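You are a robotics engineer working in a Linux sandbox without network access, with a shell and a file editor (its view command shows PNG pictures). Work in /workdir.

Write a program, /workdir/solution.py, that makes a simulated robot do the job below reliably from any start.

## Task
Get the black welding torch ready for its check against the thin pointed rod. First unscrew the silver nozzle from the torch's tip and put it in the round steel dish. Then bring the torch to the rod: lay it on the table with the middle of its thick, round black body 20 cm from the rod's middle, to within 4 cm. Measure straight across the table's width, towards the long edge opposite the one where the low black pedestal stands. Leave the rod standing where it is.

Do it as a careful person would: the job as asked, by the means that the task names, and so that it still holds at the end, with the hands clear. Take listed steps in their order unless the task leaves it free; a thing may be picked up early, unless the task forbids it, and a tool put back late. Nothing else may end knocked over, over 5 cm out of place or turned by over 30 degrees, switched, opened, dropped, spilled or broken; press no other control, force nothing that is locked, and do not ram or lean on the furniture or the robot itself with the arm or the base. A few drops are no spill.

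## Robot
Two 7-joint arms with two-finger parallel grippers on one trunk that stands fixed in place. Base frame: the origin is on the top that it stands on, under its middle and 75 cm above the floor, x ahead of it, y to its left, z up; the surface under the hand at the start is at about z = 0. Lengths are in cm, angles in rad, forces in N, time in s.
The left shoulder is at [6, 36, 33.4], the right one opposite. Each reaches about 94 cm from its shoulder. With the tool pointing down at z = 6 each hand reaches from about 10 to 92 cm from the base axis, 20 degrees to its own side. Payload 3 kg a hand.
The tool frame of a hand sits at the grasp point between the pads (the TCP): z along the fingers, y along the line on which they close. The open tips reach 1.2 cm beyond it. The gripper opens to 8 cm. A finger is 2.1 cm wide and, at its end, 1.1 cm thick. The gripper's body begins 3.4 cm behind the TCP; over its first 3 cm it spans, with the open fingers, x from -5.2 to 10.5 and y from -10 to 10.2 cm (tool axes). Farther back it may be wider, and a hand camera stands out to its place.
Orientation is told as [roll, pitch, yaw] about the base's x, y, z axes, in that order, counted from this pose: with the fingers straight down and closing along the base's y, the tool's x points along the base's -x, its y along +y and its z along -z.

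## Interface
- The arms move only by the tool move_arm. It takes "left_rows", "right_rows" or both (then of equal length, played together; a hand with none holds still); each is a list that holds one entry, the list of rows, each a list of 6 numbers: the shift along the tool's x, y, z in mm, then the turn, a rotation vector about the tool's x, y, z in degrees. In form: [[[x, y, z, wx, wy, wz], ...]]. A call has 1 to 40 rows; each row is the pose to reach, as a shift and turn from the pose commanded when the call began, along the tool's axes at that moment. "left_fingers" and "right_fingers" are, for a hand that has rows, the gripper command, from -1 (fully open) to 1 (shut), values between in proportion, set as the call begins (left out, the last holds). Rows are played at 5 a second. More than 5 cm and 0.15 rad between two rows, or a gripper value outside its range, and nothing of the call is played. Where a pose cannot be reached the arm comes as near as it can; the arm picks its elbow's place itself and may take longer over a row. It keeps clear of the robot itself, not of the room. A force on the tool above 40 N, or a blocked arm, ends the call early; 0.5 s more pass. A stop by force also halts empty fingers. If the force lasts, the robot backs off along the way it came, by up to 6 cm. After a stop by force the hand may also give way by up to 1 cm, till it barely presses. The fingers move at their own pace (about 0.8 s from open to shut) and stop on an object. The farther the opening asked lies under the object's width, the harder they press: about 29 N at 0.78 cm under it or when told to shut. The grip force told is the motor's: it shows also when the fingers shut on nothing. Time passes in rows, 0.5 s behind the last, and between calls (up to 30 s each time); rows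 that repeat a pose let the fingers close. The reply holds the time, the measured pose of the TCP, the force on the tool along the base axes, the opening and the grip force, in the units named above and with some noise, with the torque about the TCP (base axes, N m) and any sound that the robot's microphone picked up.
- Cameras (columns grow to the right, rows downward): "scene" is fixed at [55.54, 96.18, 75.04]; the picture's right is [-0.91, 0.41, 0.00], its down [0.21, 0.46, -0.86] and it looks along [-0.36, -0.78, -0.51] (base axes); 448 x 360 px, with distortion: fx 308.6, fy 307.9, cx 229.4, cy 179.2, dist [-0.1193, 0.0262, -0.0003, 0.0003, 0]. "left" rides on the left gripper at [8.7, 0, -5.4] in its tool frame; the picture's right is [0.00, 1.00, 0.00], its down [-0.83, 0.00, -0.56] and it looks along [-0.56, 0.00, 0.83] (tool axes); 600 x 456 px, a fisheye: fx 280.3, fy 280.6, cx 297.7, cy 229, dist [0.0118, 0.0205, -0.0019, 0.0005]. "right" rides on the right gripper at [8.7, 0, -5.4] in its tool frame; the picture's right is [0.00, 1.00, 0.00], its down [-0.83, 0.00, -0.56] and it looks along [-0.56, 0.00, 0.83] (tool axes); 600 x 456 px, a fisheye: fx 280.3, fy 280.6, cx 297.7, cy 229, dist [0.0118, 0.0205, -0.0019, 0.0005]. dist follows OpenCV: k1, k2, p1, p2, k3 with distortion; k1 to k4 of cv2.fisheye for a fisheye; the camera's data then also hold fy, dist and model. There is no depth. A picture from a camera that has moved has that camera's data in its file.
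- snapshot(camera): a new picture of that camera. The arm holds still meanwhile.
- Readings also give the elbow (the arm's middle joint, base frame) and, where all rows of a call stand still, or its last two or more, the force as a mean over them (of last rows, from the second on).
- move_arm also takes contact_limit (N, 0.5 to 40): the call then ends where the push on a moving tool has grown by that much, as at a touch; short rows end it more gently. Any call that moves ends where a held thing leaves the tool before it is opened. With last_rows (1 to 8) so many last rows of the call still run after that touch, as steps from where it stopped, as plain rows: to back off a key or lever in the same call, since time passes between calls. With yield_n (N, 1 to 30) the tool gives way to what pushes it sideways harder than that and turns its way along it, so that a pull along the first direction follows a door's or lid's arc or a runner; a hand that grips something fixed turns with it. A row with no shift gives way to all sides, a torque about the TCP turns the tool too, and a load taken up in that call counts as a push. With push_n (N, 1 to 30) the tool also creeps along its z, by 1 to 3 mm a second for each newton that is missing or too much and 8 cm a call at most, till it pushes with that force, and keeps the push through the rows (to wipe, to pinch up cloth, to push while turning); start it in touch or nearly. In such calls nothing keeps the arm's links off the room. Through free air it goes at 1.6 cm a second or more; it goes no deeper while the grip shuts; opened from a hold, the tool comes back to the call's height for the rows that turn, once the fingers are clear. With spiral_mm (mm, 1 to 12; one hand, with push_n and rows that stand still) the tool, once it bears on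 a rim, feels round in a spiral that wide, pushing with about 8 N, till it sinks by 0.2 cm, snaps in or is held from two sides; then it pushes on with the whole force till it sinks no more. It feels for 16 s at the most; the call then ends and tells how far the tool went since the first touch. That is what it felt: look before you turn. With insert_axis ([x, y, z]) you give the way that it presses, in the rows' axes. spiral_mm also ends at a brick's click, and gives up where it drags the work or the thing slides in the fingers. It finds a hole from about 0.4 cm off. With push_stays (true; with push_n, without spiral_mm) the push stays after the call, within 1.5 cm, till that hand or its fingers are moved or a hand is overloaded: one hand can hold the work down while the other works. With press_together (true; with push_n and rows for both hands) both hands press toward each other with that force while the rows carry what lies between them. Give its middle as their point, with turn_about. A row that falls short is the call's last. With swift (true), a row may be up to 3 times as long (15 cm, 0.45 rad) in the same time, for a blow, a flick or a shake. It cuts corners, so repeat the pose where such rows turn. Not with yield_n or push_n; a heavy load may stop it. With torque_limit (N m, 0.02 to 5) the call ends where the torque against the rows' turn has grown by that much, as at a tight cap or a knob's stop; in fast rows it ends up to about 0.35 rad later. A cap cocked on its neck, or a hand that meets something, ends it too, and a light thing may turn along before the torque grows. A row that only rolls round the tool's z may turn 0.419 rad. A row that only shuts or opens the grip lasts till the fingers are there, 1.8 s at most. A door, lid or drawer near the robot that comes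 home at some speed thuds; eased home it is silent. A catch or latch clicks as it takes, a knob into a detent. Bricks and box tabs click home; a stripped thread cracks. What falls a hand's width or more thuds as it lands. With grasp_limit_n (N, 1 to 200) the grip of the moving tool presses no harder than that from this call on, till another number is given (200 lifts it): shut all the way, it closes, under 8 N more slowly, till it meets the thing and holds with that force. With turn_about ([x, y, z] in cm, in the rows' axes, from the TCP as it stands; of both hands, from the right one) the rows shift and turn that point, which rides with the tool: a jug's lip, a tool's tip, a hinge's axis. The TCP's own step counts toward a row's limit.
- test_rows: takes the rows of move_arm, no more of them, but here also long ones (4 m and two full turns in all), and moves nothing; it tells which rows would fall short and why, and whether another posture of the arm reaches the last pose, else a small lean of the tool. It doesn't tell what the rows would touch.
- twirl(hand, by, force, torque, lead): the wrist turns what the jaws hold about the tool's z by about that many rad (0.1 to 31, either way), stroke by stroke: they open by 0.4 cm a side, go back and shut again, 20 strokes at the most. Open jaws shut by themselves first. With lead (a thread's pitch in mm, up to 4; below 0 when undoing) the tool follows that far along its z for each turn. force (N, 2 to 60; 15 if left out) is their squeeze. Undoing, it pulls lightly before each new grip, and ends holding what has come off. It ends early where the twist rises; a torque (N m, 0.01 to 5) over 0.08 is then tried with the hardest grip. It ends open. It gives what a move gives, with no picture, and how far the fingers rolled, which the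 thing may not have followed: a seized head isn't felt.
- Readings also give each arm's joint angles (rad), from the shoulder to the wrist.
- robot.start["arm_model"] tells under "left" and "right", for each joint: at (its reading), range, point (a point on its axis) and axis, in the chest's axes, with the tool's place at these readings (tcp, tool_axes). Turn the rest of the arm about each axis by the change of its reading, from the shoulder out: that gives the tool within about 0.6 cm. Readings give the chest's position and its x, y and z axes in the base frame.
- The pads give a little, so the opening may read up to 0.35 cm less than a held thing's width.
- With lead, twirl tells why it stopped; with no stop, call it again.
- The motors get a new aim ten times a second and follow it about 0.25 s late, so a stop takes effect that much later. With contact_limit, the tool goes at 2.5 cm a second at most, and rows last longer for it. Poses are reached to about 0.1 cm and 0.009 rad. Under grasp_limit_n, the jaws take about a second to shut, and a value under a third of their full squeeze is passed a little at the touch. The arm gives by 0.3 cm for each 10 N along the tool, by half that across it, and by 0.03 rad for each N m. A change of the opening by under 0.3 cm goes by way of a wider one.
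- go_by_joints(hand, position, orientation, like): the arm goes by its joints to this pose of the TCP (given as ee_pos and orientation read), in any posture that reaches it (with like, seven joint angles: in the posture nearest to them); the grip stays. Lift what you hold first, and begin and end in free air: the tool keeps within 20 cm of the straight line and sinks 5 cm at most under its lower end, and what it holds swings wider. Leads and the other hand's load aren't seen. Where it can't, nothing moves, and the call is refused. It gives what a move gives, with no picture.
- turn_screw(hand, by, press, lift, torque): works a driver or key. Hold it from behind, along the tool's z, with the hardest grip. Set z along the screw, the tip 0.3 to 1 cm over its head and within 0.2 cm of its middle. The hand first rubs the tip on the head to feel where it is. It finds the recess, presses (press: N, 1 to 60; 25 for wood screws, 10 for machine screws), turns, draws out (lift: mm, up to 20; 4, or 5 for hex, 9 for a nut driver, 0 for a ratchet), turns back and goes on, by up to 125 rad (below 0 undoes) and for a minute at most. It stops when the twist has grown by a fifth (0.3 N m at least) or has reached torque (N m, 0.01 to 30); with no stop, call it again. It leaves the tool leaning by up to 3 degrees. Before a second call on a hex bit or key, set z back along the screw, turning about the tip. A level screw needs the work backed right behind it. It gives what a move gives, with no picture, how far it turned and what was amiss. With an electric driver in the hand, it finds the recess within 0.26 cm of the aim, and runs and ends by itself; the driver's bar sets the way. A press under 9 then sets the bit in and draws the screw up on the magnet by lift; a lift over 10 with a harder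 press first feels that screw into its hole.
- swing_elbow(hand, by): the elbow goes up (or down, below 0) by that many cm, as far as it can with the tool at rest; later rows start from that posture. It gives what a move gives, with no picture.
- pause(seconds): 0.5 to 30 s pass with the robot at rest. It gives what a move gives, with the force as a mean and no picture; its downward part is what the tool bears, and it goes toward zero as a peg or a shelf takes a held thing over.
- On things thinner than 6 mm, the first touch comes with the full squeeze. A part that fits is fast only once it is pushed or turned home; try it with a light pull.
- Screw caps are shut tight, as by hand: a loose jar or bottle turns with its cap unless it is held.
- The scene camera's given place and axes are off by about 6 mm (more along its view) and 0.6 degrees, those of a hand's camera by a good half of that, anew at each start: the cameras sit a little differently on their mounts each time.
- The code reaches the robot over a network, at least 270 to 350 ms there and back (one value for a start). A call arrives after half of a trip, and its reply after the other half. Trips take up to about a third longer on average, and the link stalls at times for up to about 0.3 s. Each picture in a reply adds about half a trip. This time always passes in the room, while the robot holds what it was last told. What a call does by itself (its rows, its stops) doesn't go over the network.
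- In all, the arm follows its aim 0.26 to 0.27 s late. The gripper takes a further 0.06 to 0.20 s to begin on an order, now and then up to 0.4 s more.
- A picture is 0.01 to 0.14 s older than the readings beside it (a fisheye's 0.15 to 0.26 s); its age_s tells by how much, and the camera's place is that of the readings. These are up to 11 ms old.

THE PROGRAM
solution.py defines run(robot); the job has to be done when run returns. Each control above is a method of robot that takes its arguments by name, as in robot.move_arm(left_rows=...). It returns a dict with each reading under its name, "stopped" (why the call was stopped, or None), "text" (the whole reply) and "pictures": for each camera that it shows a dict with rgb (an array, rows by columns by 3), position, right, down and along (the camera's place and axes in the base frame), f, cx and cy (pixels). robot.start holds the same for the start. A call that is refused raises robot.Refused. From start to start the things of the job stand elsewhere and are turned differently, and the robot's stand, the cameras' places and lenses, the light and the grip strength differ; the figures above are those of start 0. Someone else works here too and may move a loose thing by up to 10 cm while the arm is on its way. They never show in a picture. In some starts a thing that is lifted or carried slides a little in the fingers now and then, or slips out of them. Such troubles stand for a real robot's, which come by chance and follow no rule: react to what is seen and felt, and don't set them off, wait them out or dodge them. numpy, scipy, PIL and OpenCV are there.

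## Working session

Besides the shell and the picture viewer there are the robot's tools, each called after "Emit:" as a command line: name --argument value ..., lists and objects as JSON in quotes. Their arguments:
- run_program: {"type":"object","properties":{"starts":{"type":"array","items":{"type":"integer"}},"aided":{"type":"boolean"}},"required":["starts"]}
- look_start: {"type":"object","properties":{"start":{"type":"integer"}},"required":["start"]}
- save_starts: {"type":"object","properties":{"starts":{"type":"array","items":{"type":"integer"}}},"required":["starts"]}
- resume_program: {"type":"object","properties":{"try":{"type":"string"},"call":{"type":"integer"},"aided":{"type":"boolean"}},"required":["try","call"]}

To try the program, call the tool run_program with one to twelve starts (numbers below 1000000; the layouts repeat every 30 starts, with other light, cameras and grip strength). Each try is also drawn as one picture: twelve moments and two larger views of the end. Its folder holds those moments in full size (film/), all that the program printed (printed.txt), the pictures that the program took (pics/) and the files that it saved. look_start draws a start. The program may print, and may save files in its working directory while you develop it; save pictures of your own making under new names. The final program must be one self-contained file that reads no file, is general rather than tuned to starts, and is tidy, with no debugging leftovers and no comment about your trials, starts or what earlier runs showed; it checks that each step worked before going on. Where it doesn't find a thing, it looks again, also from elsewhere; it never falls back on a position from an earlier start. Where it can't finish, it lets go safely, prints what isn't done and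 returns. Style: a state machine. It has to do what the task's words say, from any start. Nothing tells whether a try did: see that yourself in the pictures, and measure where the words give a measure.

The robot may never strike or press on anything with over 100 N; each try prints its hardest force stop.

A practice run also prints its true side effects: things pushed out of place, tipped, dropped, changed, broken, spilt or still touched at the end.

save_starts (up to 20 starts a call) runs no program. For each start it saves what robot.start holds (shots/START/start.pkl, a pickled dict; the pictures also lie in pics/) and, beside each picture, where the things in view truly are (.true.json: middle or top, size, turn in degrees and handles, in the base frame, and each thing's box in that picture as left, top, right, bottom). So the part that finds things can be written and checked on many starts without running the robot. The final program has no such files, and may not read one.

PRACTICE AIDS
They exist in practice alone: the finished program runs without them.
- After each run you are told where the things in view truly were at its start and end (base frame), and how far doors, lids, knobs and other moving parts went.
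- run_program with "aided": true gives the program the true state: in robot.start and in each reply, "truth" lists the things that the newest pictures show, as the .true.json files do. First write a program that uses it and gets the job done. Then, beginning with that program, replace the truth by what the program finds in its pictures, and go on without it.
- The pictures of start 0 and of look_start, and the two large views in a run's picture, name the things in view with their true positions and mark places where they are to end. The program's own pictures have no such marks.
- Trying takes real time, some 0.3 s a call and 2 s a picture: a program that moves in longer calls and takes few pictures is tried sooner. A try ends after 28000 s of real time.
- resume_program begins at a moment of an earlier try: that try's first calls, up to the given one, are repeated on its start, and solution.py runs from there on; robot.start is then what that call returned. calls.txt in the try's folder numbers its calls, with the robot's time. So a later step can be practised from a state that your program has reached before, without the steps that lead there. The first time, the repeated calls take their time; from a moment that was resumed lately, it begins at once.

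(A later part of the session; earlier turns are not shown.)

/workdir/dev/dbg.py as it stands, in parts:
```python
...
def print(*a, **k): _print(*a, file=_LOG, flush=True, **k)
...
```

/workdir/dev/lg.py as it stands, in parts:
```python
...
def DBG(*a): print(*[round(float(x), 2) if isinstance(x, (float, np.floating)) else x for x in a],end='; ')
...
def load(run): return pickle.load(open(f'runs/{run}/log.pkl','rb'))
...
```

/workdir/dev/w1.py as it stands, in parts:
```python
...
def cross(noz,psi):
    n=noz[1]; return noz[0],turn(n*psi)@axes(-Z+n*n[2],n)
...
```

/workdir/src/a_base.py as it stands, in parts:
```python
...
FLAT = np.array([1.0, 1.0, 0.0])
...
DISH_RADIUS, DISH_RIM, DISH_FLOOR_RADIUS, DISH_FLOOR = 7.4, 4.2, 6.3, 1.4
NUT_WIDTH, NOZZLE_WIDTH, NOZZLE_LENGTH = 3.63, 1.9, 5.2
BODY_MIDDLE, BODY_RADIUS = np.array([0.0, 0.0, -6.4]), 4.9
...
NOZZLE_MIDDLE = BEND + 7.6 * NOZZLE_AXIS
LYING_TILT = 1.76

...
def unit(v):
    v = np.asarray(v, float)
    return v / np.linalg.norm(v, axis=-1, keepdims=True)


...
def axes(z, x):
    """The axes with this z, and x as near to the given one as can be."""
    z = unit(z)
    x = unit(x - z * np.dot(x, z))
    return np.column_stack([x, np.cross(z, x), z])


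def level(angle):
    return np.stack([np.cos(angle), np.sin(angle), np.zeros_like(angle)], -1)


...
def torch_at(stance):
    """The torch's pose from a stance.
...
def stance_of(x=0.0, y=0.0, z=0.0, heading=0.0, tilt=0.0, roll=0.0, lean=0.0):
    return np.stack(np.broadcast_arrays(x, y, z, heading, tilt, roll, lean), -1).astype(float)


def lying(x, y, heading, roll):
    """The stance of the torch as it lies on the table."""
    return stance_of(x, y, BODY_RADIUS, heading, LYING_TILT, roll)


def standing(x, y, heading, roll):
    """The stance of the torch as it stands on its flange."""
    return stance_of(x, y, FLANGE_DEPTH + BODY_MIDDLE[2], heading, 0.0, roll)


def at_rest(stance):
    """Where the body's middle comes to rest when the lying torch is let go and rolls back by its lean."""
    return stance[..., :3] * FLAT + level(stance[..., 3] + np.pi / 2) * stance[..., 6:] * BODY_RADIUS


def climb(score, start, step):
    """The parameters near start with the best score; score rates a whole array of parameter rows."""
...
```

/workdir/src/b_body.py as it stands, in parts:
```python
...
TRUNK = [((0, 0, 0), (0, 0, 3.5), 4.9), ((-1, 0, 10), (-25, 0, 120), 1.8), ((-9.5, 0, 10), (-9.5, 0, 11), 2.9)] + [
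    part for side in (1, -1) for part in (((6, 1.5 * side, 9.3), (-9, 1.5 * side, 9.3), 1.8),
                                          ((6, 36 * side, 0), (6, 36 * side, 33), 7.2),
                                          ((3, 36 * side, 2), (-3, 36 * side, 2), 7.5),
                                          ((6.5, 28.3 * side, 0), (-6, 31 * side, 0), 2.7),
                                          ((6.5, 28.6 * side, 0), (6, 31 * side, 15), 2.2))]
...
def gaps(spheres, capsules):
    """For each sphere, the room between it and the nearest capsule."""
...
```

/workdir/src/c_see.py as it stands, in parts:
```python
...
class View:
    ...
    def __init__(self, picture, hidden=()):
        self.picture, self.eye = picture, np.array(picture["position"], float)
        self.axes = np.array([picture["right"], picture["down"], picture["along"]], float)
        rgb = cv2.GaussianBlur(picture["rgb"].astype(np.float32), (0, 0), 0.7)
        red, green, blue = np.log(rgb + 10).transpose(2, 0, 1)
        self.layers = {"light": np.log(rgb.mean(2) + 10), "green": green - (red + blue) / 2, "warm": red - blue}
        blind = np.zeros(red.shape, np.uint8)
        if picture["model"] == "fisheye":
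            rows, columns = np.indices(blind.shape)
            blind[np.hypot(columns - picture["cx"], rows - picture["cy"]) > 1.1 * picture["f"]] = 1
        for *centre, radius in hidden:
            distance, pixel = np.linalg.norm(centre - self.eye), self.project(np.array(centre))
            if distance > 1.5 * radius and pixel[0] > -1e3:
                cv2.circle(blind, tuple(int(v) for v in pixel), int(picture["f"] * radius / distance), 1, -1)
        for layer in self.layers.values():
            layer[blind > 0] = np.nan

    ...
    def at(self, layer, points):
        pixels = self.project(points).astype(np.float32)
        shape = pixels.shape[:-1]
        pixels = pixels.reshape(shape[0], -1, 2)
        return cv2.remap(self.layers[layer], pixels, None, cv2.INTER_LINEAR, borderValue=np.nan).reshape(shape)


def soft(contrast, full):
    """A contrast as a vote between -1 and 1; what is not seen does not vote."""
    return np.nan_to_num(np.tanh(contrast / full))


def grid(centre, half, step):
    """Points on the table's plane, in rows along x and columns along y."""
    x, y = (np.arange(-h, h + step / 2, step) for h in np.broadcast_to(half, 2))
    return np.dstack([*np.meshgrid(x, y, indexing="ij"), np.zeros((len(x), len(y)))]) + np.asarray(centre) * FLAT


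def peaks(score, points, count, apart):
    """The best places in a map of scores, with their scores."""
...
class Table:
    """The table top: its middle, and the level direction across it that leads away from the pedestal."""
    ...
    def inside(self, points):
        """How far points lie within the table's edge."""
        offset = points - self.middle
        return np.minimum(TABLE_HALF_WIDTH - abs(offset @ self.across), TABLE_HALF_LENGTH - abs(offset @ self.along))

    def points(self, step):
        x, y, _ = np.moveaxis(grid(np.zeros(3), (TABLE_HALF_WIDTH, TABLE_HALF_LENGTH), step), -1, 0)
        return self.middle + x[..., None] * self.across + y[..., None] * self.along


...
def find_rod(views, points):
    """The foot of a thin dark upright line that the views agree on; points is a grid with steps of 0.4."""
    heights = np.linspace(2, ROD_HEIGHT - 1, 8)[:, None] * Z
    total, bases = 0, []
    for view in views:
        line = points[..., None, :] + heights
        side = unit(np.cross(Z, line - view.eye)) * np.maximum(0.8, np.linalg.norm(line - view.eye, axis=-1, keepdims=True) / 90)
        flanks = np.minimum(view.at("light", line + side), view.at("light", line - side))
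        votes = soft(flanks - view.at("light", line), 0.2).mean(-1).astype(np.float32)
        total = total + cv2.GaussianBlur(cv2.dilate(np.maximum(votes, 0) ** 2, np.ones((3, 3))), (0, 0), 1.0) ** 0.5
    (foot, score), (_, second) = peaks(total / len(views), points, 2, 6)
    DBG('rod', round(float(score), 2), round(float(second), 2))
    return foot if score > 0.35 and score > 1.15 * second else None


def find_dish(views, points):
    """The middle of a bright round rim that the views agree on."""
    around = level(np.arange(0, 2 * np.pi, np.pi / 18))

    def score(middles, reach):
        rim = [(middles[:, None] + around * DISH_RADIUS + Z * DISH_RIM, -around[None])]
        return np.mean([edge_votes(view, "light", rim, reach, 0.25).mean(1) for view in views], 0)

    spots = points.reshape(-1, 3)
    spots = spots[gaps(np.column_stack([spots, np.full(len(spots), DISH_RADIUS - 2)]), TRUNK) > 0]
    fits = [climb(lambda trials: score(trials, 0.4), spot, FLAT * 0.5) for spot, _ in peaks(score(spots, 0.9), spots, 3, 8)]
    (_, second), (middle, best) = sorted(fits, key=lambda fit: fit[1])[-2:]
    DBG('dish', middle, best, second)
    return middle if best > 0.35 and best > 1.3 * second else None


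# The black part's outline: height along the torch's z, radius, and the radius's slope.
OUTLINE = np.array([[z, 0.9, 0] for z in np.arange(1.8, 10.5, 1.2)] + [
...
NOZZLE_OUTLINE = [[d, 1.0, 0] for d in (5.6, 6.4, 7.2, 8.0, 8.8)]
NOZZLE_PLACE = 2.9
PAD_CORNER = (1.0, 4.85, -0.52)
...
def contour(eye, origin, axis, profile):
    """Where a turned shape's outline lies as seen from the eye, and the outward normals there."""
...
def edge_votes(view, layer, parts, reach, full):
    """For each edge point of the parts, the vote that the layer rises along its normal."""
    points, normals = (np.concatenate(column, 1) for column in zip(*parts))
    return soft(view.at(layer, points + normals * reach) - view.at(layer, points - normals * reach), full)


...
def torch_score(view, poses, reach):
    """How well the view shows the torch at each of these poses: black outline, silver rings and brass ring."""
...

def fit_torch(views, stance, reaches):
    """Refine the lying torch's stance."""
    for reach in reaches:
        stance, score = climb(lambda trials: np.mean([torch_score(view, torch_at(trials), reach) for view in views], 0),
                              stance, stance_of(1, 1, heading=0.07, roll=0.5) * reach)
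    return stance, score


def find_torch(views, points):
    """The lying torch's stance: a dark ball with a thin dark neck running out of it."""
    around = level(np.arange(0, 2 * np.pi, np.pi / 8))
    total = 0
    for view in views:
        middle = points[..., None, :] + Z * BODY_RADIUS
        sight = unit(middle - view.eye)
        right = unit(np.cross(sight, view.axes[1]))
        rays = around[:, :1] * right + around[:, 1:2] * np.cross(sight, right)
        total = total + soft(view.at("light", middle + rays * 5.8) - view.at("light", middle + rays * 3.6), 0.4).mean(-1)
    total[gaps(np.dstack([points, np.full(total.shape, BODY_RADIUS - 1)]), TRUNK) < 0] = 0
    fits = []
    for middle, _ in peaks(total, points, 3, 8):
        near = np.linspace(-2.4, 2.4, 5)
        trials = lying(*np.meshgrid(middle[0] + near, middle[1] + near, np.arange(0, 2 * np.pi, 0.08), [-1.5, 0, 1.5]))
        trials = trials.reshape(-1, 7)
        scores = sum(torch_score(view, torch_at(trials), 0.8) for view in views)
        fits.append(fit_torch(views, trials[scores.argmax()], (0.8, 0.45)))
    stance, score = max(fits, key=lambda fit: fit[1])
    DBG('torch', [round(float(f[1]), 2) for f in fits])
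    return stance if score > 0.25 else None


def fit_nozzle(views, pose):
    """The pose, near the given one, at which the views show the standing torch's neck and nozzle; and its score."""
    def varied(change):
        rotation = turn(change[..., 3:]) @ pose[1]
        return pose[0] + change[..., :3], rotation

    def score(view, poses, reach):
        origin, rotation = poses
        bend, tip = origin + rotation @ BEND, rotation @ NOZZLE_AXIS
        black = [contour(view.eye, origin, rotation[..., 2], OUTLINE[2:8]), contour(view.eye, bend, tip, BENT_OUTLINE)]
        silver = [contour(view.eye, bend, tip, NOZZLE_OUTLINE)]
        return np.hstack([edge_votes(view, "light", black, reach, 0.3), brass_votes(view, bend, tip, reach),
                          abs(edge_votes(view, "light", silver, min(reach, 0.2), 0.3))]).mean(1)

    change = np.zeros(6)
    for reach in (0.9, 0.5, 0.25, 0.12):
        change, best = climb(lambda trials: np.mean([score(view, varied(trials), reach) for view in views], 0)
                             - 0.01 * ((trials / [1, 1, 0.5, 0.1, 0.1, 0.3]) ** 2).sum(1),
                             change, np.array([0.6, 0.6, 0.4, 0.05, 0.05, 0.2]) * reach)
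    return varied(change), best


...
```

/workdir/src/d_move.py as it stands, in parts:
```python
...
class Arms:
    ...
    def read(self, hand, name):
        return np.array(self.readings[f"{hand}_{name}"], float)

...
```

View /workdir/v/a.png

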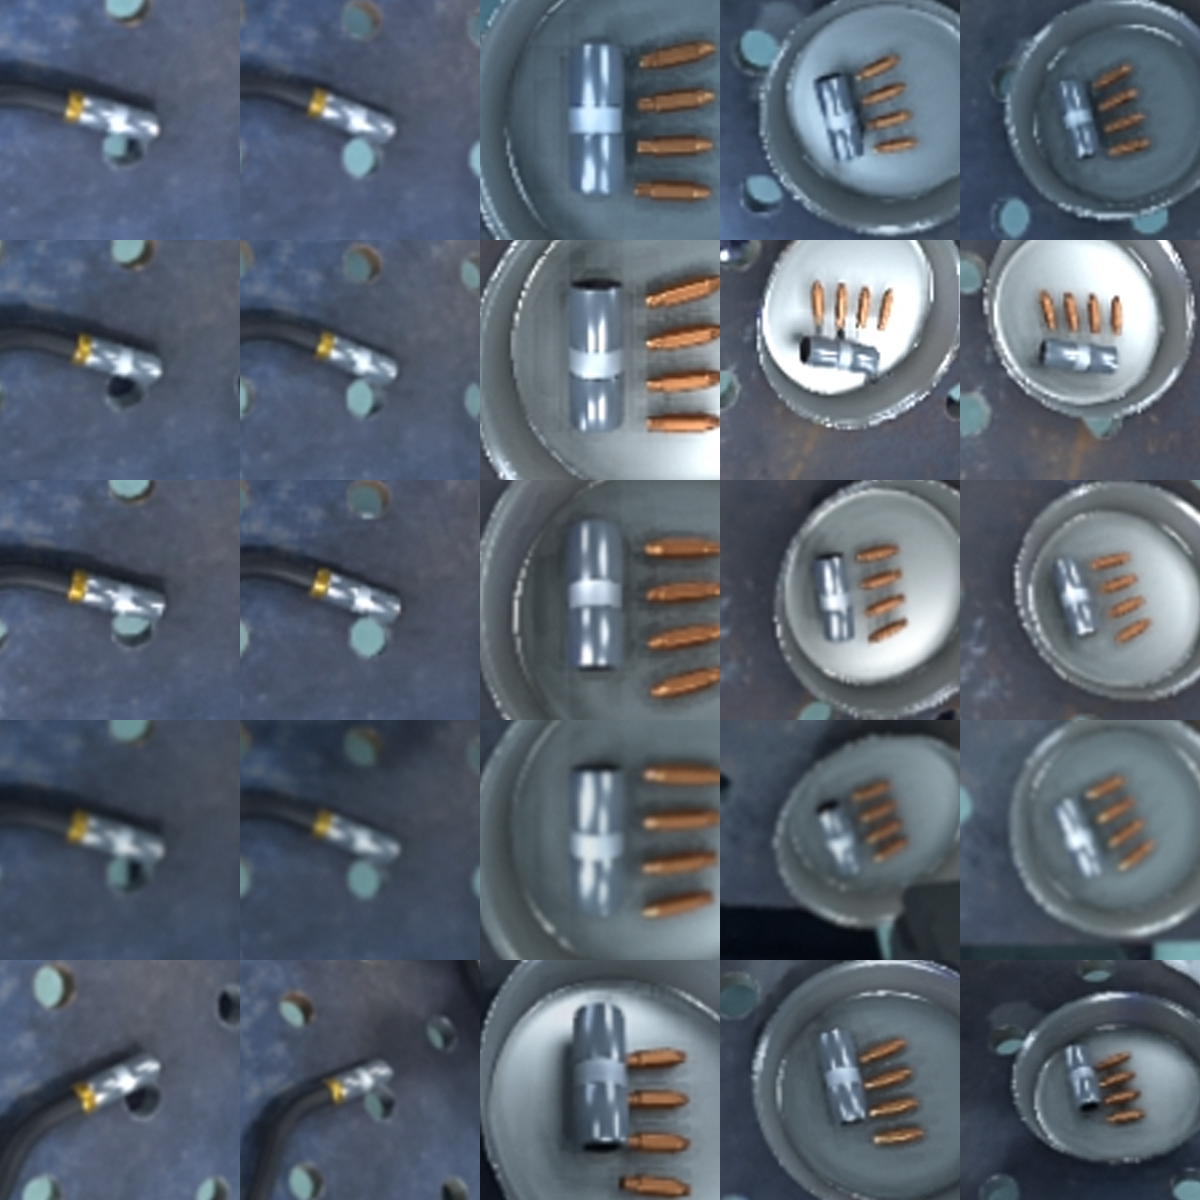

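```bash
cd /workdir && cp -r src /tmp/src_bak && python3 - <<'E'
s=open('src/a_base.py').read()
s=s.replace("LYING_TILT = 1.76","LYING_TILT, LYING_ROLL = 1.76, 1.42")
s=s.replace('''def at_rest(''','''def is_standing(stance):
    return stance[4] < LYING_TILT / 2


def at_rest(''')
open('src/a_base.py','w').write(s)

s=open('src/c_see.py').read()
s=s.replace('''        self.layers = {"light": np.log(rgb.mean(2) + 10), "green": green - (red + blue) / 2, "warm": red - blue}
''','''        self.layers = {"light": np.log(rgb.mean(2) + 10), "green": green - (red + blue) / 2, "warm": red - blue}
        self.layers["dull"] = 5 * np.maximum(self.layers["green"] - np.quantile(self.layers["green"], 0.3), 0) - self.layers["light"]
''')
a=s.index('def find_dish'); b=s.index("# The black part's outline")
s=s[:a]+'''def best_fit(fits, least, lead):
    """The best of these fits, if its score is high enough and far enough ahead of the next one's."""
    (_, second), (best, score) = sorted(fits, key=lambda fit: fit[1])[-2:]
    DBG('  fit', best, score, second)
    return best if score > least and score > lead * second else None


def clear_spots(points, radius, capsules):
    """Those of the points round which a ball of this radius keeps off the capsules."""
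    spots = points.reshape(-1, 3)
    return spots[gaps(np.column_stack([spots, np.full(len(spots), radius)]), capsules) > 0]


def find_dish(views, points):
    """The middle of a bright round rim that the views agree on."""
    around = level(np.arange(0, 2 * np.pi, np.pi / 18))

    def score(middles, reach):
        rim = [(middles[:, None] + around * DISH_RADIUS + Z * DISH_RIM, -around[None])]
        return np.mean([edge_votes(view, "light", rim, reach, 0.25).mean(1) for view in views], 0)

    spots = clear_spots(points, DISH_RADIUS - 2, TRUNK)
    return best_fit([climb(lambda trials: score(trials, 0.4), spot, FLAT * 0.5)
                     for spot, _ in peaks(score(spots, 0.9), spots, 3, 8)], 0.35, 1.3)


'''+s[b:]
s=s.replace('''    (foot, score), (_, second) = peaks(total / len(views), points, 2, 6)
    DBG('rod', round(float(score), 2), round(float(second), 2))
    return foot if score > 0.35 and score > 1.15 * second else None
''','''    return best_fit(peaks(total / len(views), points, 2, 6), 0.35, 1.15)
''')
a=s.index('def fit_torch'); b=s.index("def fit_nozzle")
s=s[:a]+'''def fit_torch(views, stance, reaches):
    """The stance, near the given one, at which the views show the torch at rest; and its score."""
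    for reach in reaches:
        stance, score = climb(lambda trials: np.mean([torch_score(view, torch_at(trials), reach) for view in views], 0),
                              stance, stance_of(1, 1, heading=0.4 if is_standing(stance) else 0.07) * reach)
    return stance, score


def find_torch(views, points):
    """The stance of the lying or standing torch: a dark ball with a thin dark neck running out of it."""
    around, spots = level(np.arange(0, 2 * np.pi, np.pi / 8)), clear_spots(points, BODY_RADIUS - 1, TRUNK)
    total = 0
    for view in views:
        middle = spots[:, None] + Z * BODY_RADIUS
        sight = unit(middle - view.eye)
        right = unit(np.cross(sight, view.axes[1]))
        rays = around[:, :1] * right + around[:, 1:2] * np.cross(sight, right)
        total = total + soft(view.at("light", middle + rays * 5.8) - view.at("light", middle + rays * 3.6), 0.4).mean(-1)
    fits = []
    for middle, _ in peaks(total, spots, 3, 8):
        near = np.linspace(-2.4, 2.4, 5)
        x, y, heading = (part.ravel() for part in np.meshgrid(middle[0] + near, middle[1] + near, np.arange(0, 2 * np.pi, 0.08)))
        kinds = lying(x, y, heading, LYING_ROLL), lying(x, y, heading, -LYING_ROLL), standing(x, y, heading, LYING_ROLL)
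        rough = [trials[sum(torch_score(view, torch_at(trials), 0.8) for view in views).argmax()] for trials in kinds]
        fits.append(max((fit_torch(views, stance, (0.8, 0.45)) for stance in rough), key=lambda fit: fit[1]))
    return best_fit(fits, 0.3, 1.0)


def find_nozzle(views, spots, layer):
    """The middle and axis of the loose nozzle at one of the spots: a short bar in which the layer is low."""
    def score(trials, reach):
        middle, axis = trials[:, :3], level(trials[:, 3])
        ends = axis[:, None] * [[1], [-1]]
        votes = [edge_votes(view, layer, [contour(view.eye, middle, axis, LOOSE_OUTLINE),
                                          (middle[:, None] + ends * NOZZLE_LENGTH / 2, ends)], reach, FULL[layer]) for view in views]
        return np.sort(np.mean(votes, 0), 1) @ np.linspace(2, 0, 12) / 12

    around = level(np.arange(0, 2 * np.pi, np.pi / 6))
    blobs = sum(soft(view.at(layer, spots[:, None] + 3.2 * around) - view.at(layer, spots[:, None] + 0.5 * around), FULL[layer]).mean(1)
                for view in views)
    fits = []
    for spot, _ in peaks(blobs, spots, 12, 3):
        trials = np.array([[*near, angle] for near in grid(spot, 1.2, 0.6).reshape(-1, 3) + Z * spot[2] for angle in np.arange(0, np.pi, 0.2)])
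        fits.append(climb(lambda trials: score(trials, 0.5), trials[score(trials, 0.7).argmax()], [0.3, 0.3, 0, 0.15]))
    best = max(fits, key=lambda fit: fit[1])
    best = best_fit([best] + [fit for fit in fits if np.linalg.norm((fit[0] - best[0])[:2]) > 3] + [(None, 0)], 0.3, 1.2)
    return None if best is None else (best[:3], level(best[3]))


'''+s[b:]
s=s.replace("NOZZLE_PLACE = 2.9","LOOSE_OUTLINE = [[d, 1.0, 0] for d in np.linspace(-2, 2, 5)]\nFULL = {'dull': 0.4, 'warm': 0.1}\nNOZZLE_PLACE = 2.9")
open('src/c_see.py','w').write(s)
E
cat > dev/t9.py <<'E'
exec(open('dev/lg.py').read())
for r in sorted(glob.glob('runs/05[24]_start*/log.pkl')):
    L=pickle.load(open(r,'rb')); print('\n',r[5:16],end=' ')
    vs=L['views'][:5]; T={t['name']:t for v in vs for t in v['truth']}; V=[view(L,v) for v in vs]
    tb=Table(np.array(T['welding table top']['top']),-level(np.radians(T['welding table top']['yaw']+90))); dish=np.array(T['steel parts dish']['centre'])*FLAT
    t0=time.time(); find_torch(V,tb.points(0.7)); print('%.1f'%(time.time()-t0),end=' ')
    spots=clear_spots(tb.points(0.7)+Z,1,TRUNK+[(dish,dish,DISH_RADIUS+1)]); spots=spots[tb.inside(spots)>1]
    print('\n     table',T['gas nozzle']['centre'],end=''); t0=time.time(); find_nozzle(V,spots,'dull'); print('%.1f'%(time.time()-t0),end=' ')
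    vs=[v for v in L['views'] if v['n']>20 and v['camera']=='left' and any(t['name']=='gas nozzle' and t['centre'][2]<3 for t in v['truth'])]
    spots=grid(dish,5,0.4).reshape(-1,3); spots=spots[np.linalg.norm(spots-dish,axis=1)<5]+Z*2.4
    if vs:
        print('\n     dish',[t['centre'] for t in vs[0]['truth'] if t['name']=='gas nozzle'],end='')
        find_nozzle([view(L,vs[0])],spots,'warm'); find_nozzle([view(L,v) for v in vs[1:3]],spots,'warm')
    print('\n     empty',end=''); find_nozzle(V[:4:2],spots,'warm'); 
    for v in [v for v in L['views'] if v['state']=='place_nozzle'][:1]: find_nozzle([view(L,v)],spots,'warm')
E
python3 dev/t9.py | sed 's/  fit//g'
```

```text
 052_start0/  [54.54 -9.61  4.9   2.74  1.76  1.42  0.  ] 0.73 0.25; 3.0 
     table [34.1, 4.6, 1.1] [33.81  4.67  1.    2.03] 0.75 0.31; 0.4 
     dish [[20.3, 26.4, 2.4]] [20.55 26.66  2.4   2.93] 0.8 0.27;  [20.63 26.69  2.4   2.98] 0.61 0.41; 
     empty [16.23 23.01  2.4   1.84] 0.32 0.2;  [16.43 27.4   2.4   2.54] 0.25 0.24; 
 052_start5/  [ 51.94 -30.27   4.9    1.98   1.76   1.42   0.  ] 0.61 0.51; 2.9 
     table [47.4, -5.9, 1.1] [47.41 -5.78  1.    1.14] 0.67 0.27; 0.4 
     dish [[58.0, 5.1, 2.4]] [58.27  5.06  2.4   0.15] 0.54 0.43;  [57.54  5.27  2.4   0.28] 0.55 0.1; 
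     empty [63.33  7.53  2.4   1.38] 0.23 0.1;  [61.72  9.39  2.4   2.07] 0.38 0.31; 
 052_start6/  [ 51.77 -35.53   4.9    1.97   1.76   1.42   0.  ] 0.6 0.33; 2.9 
     table [47.4, -10.9, 1.1] [ 47.2  -11.08   1.     1.19] 0.8 0.29; 0.4 
     empty [38.34 17.71  2.4   1.92] 0.22 0.22;  [46.81 20.91  2.4   1.97] 0.34 0.22; 
 052_start7/  [ 51.39 -34.97   4.9    1.98   1.76   1.42   0.  ] 0.47 0.23; 2.9 
     table [47.4, -10.9, 1.1] [ 46.9  -10.7    1.     1.22] 0.83 0.21; 0.4 
     empty [57.29 36.25  2.4   2.56] 0.31 0.22;  [57.43 35.86  2.4   2.77] 0.33 0.25; 
 052_start8/  [ 51.93 -30.24   4.9    1.98   1.76   1.42   0.  ] 0.61 0.26; 2.8 
     table [47.4, -5.9, 1.1] [47.19 -5.91  1.    1.29] 0.83 0.23; 0.4 
     empty [43.53 48.17  2.4  -0.01] 0.18 0.15;  [43.52 38.31  2.4  -0.12] 0.34 0.26; 
 052_start9/  [ 51.12 -34.39   4.9    1.96   1.76   1.42   0.  ] 0.41 0.34; 2.9 
     table [47.4, -10.9, 1.1] [ 47.07 -10.91   1.     1.23] 0.6 0.21; 0.4 
     empty [58.94  5.11  2.4   2.81] 0.13 0.1; 
 054_start0/  [54.54 -9.6   4.9   2.74  1.76  1.42  0.  ] 0.73 0.25; 2.9 
     table [34.1, 4.6, 1.1] [33.84  4.65  1.    2.02] 0.74 0.3; 0.4 
     dish [[20.1, 20.5, 2.4]] [20.35 20.41  2.4   0.07] 0.85 0.24;  [20.45 20.48  2.4   3.25] 0.63 0.37; 
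     empty [16.2  23.23  2.4   1.78] 0.35 0.23;  [21.81 22.87  2.4   1.74] 0.3 0.25; 
 054_start10  [ 51.72 -40.16   4.9    2.     1.76   1.42   0.  ] 0.52 0.17; 3.0 
     table [47.4, -15.9, 1.1] [ 47.25 -16.23   1.     1.24] 0.61 0.28; 0.4 
     dish [[40.7, 34.1, 2.4]] [40.1  33.48  2.4   0.42] 0.56 0.5;  [40.03 33.47  2.4   0.24] 0.5 0.22; 
     empty [37.94 43.96  2.4   3.1 ] 0.23 0.22;  [37.16 34.6   2.4   1.99] 0.31 0.24; 
 054_start11  [ 51.82 -40.32   4.9    2.01   1.76   1.42   0.  ] 0.5 0.5; 2.9 
     table [47.4, -15.9, 1.1] [ 47.39 -15.98   1.     1.23] 0.71 0.24; 0.4 
     dish [[51.4, 10.4, 2.4]] [54.84 15.43  2.4   2.23] 0.44 0.42;  [50.87 11.47  2.4   0.34] 0.59 0.17; 
     empty [48.51 17.71  2.4   0.48] 0.19 0.19;  [54.54 16.2   2.4   1.94] 0.38 0.21; 
 054_start12  [ 47.06 -35.37   4.9    1.98   1.76   1.42   0.  ] 0.51 0.34; 2.9 
     table [42.4, -10.9, 1.1] [ 42.25 -10.87   1.     1.25] 0.69 0.27; 0.4 
     dish [[57.1, 28.9, 2.4]] [56.69 29.77  2.4   0.44] 0.54 0.38;  [56.36 29.87  2.4   0.49] 0.53 0.25; 
     empty [58.18 35.47  2.4   2.51] 0.23 0.22;  [60.44 32.19  2.4   1.92] 0.38 0.21; 
 054_start6/  [ 51.82 -35.49   4.9    1.97   1.76   1.42   0.  ] 0.63 0.24; 2.8 
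     table [47.4, -10.9, 1.1] [ 47.19 -11.03   1.     1.22] 0.79 0.29; 0.4 
     dish [[43.5, 15.6, 2.4]] [43.77 15.55  2.4   0.72] 0.39 0.32;  [43.18 16.62  2.4   0.29] 0.49 0.26; 
     empty [38.83 16.53  2.4   2.13] 0.24 0.22;  [46.68 20.93  2.4   2.02] 0.34 0.21; 
 054_start7/  [ 51.43 -34.95   4.9    1.98   1.76   1.42   0.  ] 0.49 0.21; 2.8 
     table [47.4, -10.9, 1.1] [ 46.92 -10.67   1.     1.22] 0.83 0.22; 0.4 
     empty [57.31 36.21  2.4   2.55] 0.3 0.23; 
 054_start8/  [ 51.95 -30.25   4.9    1.98   1.76   1.42   0.  ] 0.61 0.3; 2.9 
     table [47.4, -5.9, 1.1] [47.21 -5.92  1.    1.28] 0.84 0.24; 0.4 
     dish [[46.1, 42.4, 2.4]] [46.33 42.71  2.4   1.46] 0.72 0.37;  [45.84 42.45  2.4   1.46] 0.79 0.19; 
     empty [43.39 48.17  2.4  -0.  ] 0.19 0.17;  [44.15 38.47  2.4   0.29] 0.33 0.24; 
 054_start9/  [ 51.79 -35.72   4.9    2.04   1.76   1.42   0.  ] 0.42 0.37; 2.9 
     table [47.4, -10.9, 1.1] [ 47.09 -10.86   1.     1.23] 0.61 0.21; 0.4 
     empty [58.95  5.04  2.4   2.84] 0.16 0.13;  [64.34  2.71  2.4   1.9 ] 0.38 0.28; 
```

```bash
cd /workdir && ls && wc -l src/*.py dev/*.py && cat build.py && cat src/a_base.py
```

```text
build.py
dev
dump.py
mont.py
pics
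runs
shots
solution.py
src
start0
v
   128 src/a_base.py
    86 src/b_body.py
   311 src/c_see.py
   249 src/d_move.py
   229 src/e_job.py
    54 dev/dbg.py
    10 dev/e1.py
    19 dev/e10.py
    19 dev/e11.py
    21 dev/e12.py
    16 dev/e13.py
    16 dev/e14.py
    16 dev/e15.py
    16 dev/e16.py
    16 dev/e17.py
    30 dev/e18.py
    14 dev/e19.py
    17 dev/e2.py
    18 dev/e20.py
    16 dev/e21.py
     5 dev/e22.py
    20 dev/e23.py
    18 dev/e24.py
    17 dev/e25.py
    20 dev/e26.py
    23 dev/e27.py
    31 dev/e28.py
    19 dev/e29.py
    23 dev/e3.py
    25 dev/e30.py
    13 dev/e31.py
    13 dev/e32.py
    27 dev/e4.py
    20 dev/e5.py
    25 dev/e6.py
    21 dev/e7.py
    18 dev/e8.py
    20 dev/e9.py
    10 dev/k1.py
    44 dev/k2.py
    20 dev/k3.py
    24 dev/kin.py
    32 dev/lg.py
    57 dev/lib0.py
    16 dev/m1.py
    21 dev/m2.py
    34 dev/p1.py
    26 dev/p2.py
    19 dev/p3.py
    18 dev/p4.py
     8 dev/t1.py
    22 dev/t2.py
    26 dev/t3.py
    10 dev/t4.py
    12 dev/t5.py
    17 dev/t6.py
    11 dev/t7.py
    10 dev/t8.py
    15 dev/t9.py
    44 dev/tru.py
    22 dev/up.py
    12 dev/v1.py
    32 dev/w1.py
    13 dev/w2.py
    19 dev/w3.py
    17 dev/x1.py
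    11 dev/x2.py
  2281 total
import sys,re,glob
s=''.join(open(f).read() for f in sorted(glob.glob('src/*.py')))
if 'final' in sys.argv: s=''.join(l for l in s.splitlines(True) if not l.strip().startswith('DBG('))
else: s+=open('dev/dbg.py').read()
for a in sys.argv[1:]:
    if a.endswith('.py'): s+='\n'+open(a).read()
open('solution.py','w').write(s); compile(s,'solution.py','exec'); print(len(s.splitlines()),'lines')
"""Unscrew the welding torch's nozzle, put it in the dish and lay the torch down by the rod.

Lengths are in cm, angles in rad, forces in N, all in the base frame unless said otherwise.
A pose is a pair (position, rotation matrix).
"""
import cv2
import numpy as np
from scipy.spatial.transform import Rotation

X, Y, Z = np.eye(3)
FLAT = np.array([1.0, 1.0, 0.0])
HANDS = ("left", "right")
OTHER = {"left": "right", "right": "left"}
TOOL_DOWN = np.diag([-1.0, 1.0, -1.0])

# The things of the job. The torch's frame sits in the nut at the root of its neck,
# with z along the neck (away from the body) and x towards the side that the neck bends to.
TABLE_HALF_WIDTH, TABLE_HALF_LENGTH = 38.0, 58.0
ROD_HEIGHT, GOAL_DISTANCE = 13.7, 20.0
DISH_RADIUS, DISH_RIM, DISH_FLOOR_RADIUS, DISH_FLOOR = 7.4, 4.2, 6.3, 1.4
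NUT_WIDTH, NOZZLE_WIDTH, NOZZLE_LENGTH = 3.63, 1.9, 5.2
BODY_MIDDLE, BODY_RADIUS = np.array([0.0, 0.0, -6.4]), 4.9
FLANGE_DEPTH = 13.05
BEND = np.array([0.0, 0.0, 12.5])
NOZZLE_AXIS = np.array([np.sin(0.71), 0.0, np.cos(0.71)])
NOZZLE_MIDDLE = BEND + 7.6 * NOZZLE_AXIS
LYING_TILT, LYING_ROLL = 1.76, 1.42


class Trouble(Exception):
    """A step did not work."""


# ---------------------------------------------------------------- geometry

def unit(v):
    v = np.asarray(v, float)
    return v / np.linalg.norm(v, axis=-1, keepdims=True)


def turn(vector):
    return Rotation.from_rotvec(vector).as_matrix()


def turn_between(a, b):
    """The rotation vector, in a's axes, that takes the axes a to the axes b."""
    return Rotation.from_matrix(a.T @ b).as_rotvec()


def axes(z, x):
    """The axes with this z, and x as near to the given one as can be."""
    z = unit(z)
    x = unit(x - z * np.dot(x, z))
    return np.column_stack([x, np.cross(z, x), z])


def level(angle):
    return np.stack([np.cos(angle), np.sin(angle), np.zeros_like(angle)], -1)


def bearing(v):
    return np.arctan2(v[1], v[0])


def compose(a, b):
    return a[0] + a[1] @ b[0], a[1] @ b[1]


def inverse(pose):
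    return -pose[1].T @ pose[0], pose[1].T


def shifted(pose, shift):
    return pose[0] + shift, pose[1]


def steps(poses, length, angle):
    """The poses along a path, after its first, no farther apart than length and angle."""
    out = []
    for (p, a), (q, b) in zip(poses, poses[1:]):
        w = turn_between(a, b)
        n = max(1, int(np.ceil(max(np.linalg.norm(q - p) / length, np.linalg.norm(w) / angle))))
        out += [(p + (q - p) * k / n, a @ turn(w * k / n)) for k in range(1, n + 1)]
    return out


def torch_at(stance):
    """The torch's pose from a stance.

    A stance holds the body's x, y and z, the neck's heading and its tilt from upright, the roll of the bend
    as the torch is taken up, and the lean by which hand and torch are then rolled on together.
    """
    angles = np.stack([stance[..., 3], stance[..., 4], stance[..., 5] + stance[..., 6] + np.pi], -1)
    rotation = Rotation.from_euler("ZYZ", angles.reshape(-1, 3)).as_matrix().reshape(*stance.shape[:-1], 3, 3)
    return stance[..., :3] - rotation @ BODY_MIDDLE, rotation


def stance_of(x=0.0, y=0.0, z=0.0, heading=0.0, tilt=0.0, roll=0.0, lean=0.0):
    return np.stack(np.broadcast_arrays(x, y, z, heading, tilt, roll, lean), -1).astype(float)


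def lying(x, y, heading, roll):
    """The stance of the torch as it lies on the table."""
    return stance_of(x, y, BODY_RADIUS, heading, LYING_TILT, roll)


def standing(x, y, heading, roll):
    """The stance of the torch as it stands on its flange."""
    return stance_of(x, y, FLANGE_DEPTH + BODY_MIDDLE[2], heading, 0.0, roll)


def is_standing(stance):
    return stance[4] < LYING_TILT / 2


def at_rest(stance):
    """Where the body's middle comes to rest when the lying torch is let go and rolls back by its lean."""
    return stance[..., :3] * FLAT + level(stance[..., 3] + np.pi / 2) * stance[..., 6:] * BODY_RADIUS


def climb(score, start, step):
    """The parameters near start with the best score; score rates a whole array of parameter rows."""
    best, rng = np.array(start, float), np.random.default_rng(0)
    for scale in (1, 1, 0.6, 0.4, 0.25, 0.15):
        trials = best + np.vstack([np.zeros(len(best)), rng.normal(size=(250, len(best)))]) * np.multiply(step, scale)
        scores = score(trials)
        best = trials[np.argsort(scores)[-4:]].mean(0)
    return best, scores.max()
```

```bash
cd /workdir && cat src/b_body.py
```

```text
# ---------------------------------------------------------------- the robot's shape

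# Spheres (x, y, z, radius) round the hand with its camera and wrist, in the tool frame, and round the torch.
HAND_SHAPE = np.array([[0, y, -6.8, 3.6] for y in (-6.8, -3.4, 0, 3.4, 6.8)] + [
    [-2.5, 0, -6.5, 3], [8, 0, -6, 3.2], [0, 3.2, -1.3, 2.5], [0, -3.2, -1.3, 2.5],
    [0, 0, -14, 5.5], [0, 0, -21, 6], [0, 0, -28, 6]])
TORCH_SHAPE = np.array([[0, 0, -10.6, 5.2], [*BODY_MIDDLE, BODY_RADIUS]] + [[0, 0, z, 1.2] for z in (3, 5.4, 7.8, 10.2)]
                       + [[*(BEND + d * NOZZLE_AXIS), 1.2] for d in (0, 2.4, 4.8, 7.2, 9.4)])
# Capsules (end, end, radius) round the trunk: the leaning mast with its foot and plate, and the arms' columns and feet.
LEFT_FOOT = np.array([6.0, 36.0, 0.0])
TRUNK = [((0, 0, 0), (0, 0, 3.5), 4.9), ((-1, 0, 10), (-25, 0, 120), 1.8), ((-9.5, 0, 10), (-9.5, 0, 11), 2.9)] + [
    part for side in (1, -1) for part in (((6, 1.5 * side, 9.3), (-9, 1.5 * side, 9.3), 1.8),
                                          ((6, 36 * side, 0), (6, 36 * side, 33), 7.2),
                                          ((3, 36 * side, 2), (-3, 36 * side, 2), 7.5),
                                          ((6.5, 28.3 * side, 0), (-6, 31 * side, 0), 2.7),
                                          ((6.5, 28.6 * side, 0), (6, 31 * side, 15), 2.2))]
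TIGHTEST_ELBOW = 2.88


def put(pose, shape):
    """A shape's spheres at one pose or at many."""
    centres = pose[0][..., None, :] + shape[:, :3] @ np.swapaxes(pose[1], -1, -2)
    return np.concatenate([centres, np.broadcast_to(shape[:, 3:], centres[..., :1].shape)], -1)


def gaps(spheres, capsules):
    """For each sphere, the room between it and the nearest capsule."""
    room = np.full(spheres.shape[:-1], np.inf)
    for a, b, radius in capsules:
        offset, along = spheres[..., :3] - a, np.subtract(b, a)
        offset -= np.clip(offset @ along / (along @ along + 1e-9), 0, 1)[..., None] * along
        room = np.minimum(room, np.sqrt(np.einsum("...i,...i", offset, offset)) - radius)
    return room - spheres[..., 3]


def as_capsules(spheres):
    return [(s[:3], s[:3], s[3]) for s in spheres]


class Chain:
    """An arm's kinematics, for many postures at once."""

    def __init__(self, model, chest):
        self.home, self.limits = np.array(model["at"]), np.array(model["range"])
        self.limits[3, 1] = min(self.limits[3, 1], TIGHTEST_ELBOW)
        self.points, self.hinges = np.array(model["point"]) + chest, unit(model["axis"])
        self.tool = np.array(model["tcp"]) + chest, Rotation.from_matrix(np.array(model["tool_axes"]).T).as_matrix()

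    def forward(self, q):
        rotation, shift, points, hinges = np.tile(np.eye(3), (len(q), 1, 1)), np.zeros((len(q), 3)), [], []
        for j, (point, hinge) in enumerate(zip(self.points, self.hinges)):
            points.append(rotation @ point + shift)
            hinges.append(rotation @ hinge)
            joint = turn(np.outer(q[:, j] - self.home[j], hinge))
            shift = shift + np.einsum("nij,nj->ni", rotation, point - joint @ point)
            rotation = rotation @ joint
        return rotation @ self.tool[0] + shift, rotation @ self.tool[1], np.stack(points, 1), np.stack(hinges, 1)

    def solve(self, pose, q, rounds=30):
        """Postures near q that reach the pose, and how far each is from a joint's limit (below 0: it falls short)."""
        low, high = self.limits.T
        for k in range(rounds):
            position, rotation, points, hinges = self.forward(q)
            error = np.hstack([(pose[0] - position) / 30,
                               Rotation.from_matrix(pose[1] @ rotation.transpose(0, 2, 1)).as_rotvec()])
            jacobian_t = np.concatenate([np.cross(hinges, (position[:, None] - points) / 30), hinges], 2)
            jacobian = jacobian_t.transpose(0, 2, 1)
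            relief = -0.3 * ((2 * q - low - high) / (high - low)) ** 5 * (k < rounds - 2)
            wanted = error[..., None] - jacobian @ relief[..., None]
            move = (jacobian_t @ np.linalg.solve(jacobian @ jacobian_t + 0.002 * np.eye(6), wanted))[..., 0] + relief
            q = np.clip(q + move * np.minimum(1, 0.4 / (abs(move).max(1, keepdims=True) + 1e-9)), low, high)
        miss = np.linalg.norm(error, axis=1)
        return q, np.where(miss < 0.01, np.minimum(q - low, high - q).min(1), -miss)

    def shape(self, q):
        """Spheres round the arm and its hand, for each posture."""
        position, rotation, points, _ = self.forward(q)
        links = [points[:, a] + (points[:, b] - points[:, a]) * t for a, b in ((1, 2), (3, 4)) for t in np.linspace(0, 1, 6)]
        links = np.dstack([np.stack(links, 1), np.full((len(q), len(links)), 6.8)])
        return np.hstack([links, put((position, rotation), HAND_SHAPE)])

    def room(self, q, capsules):
        """The room between the capsules and the forearm with its hand, for each posture."""
        return gaps(self.shape(q)[:, 6:], capsules).min(1)
```

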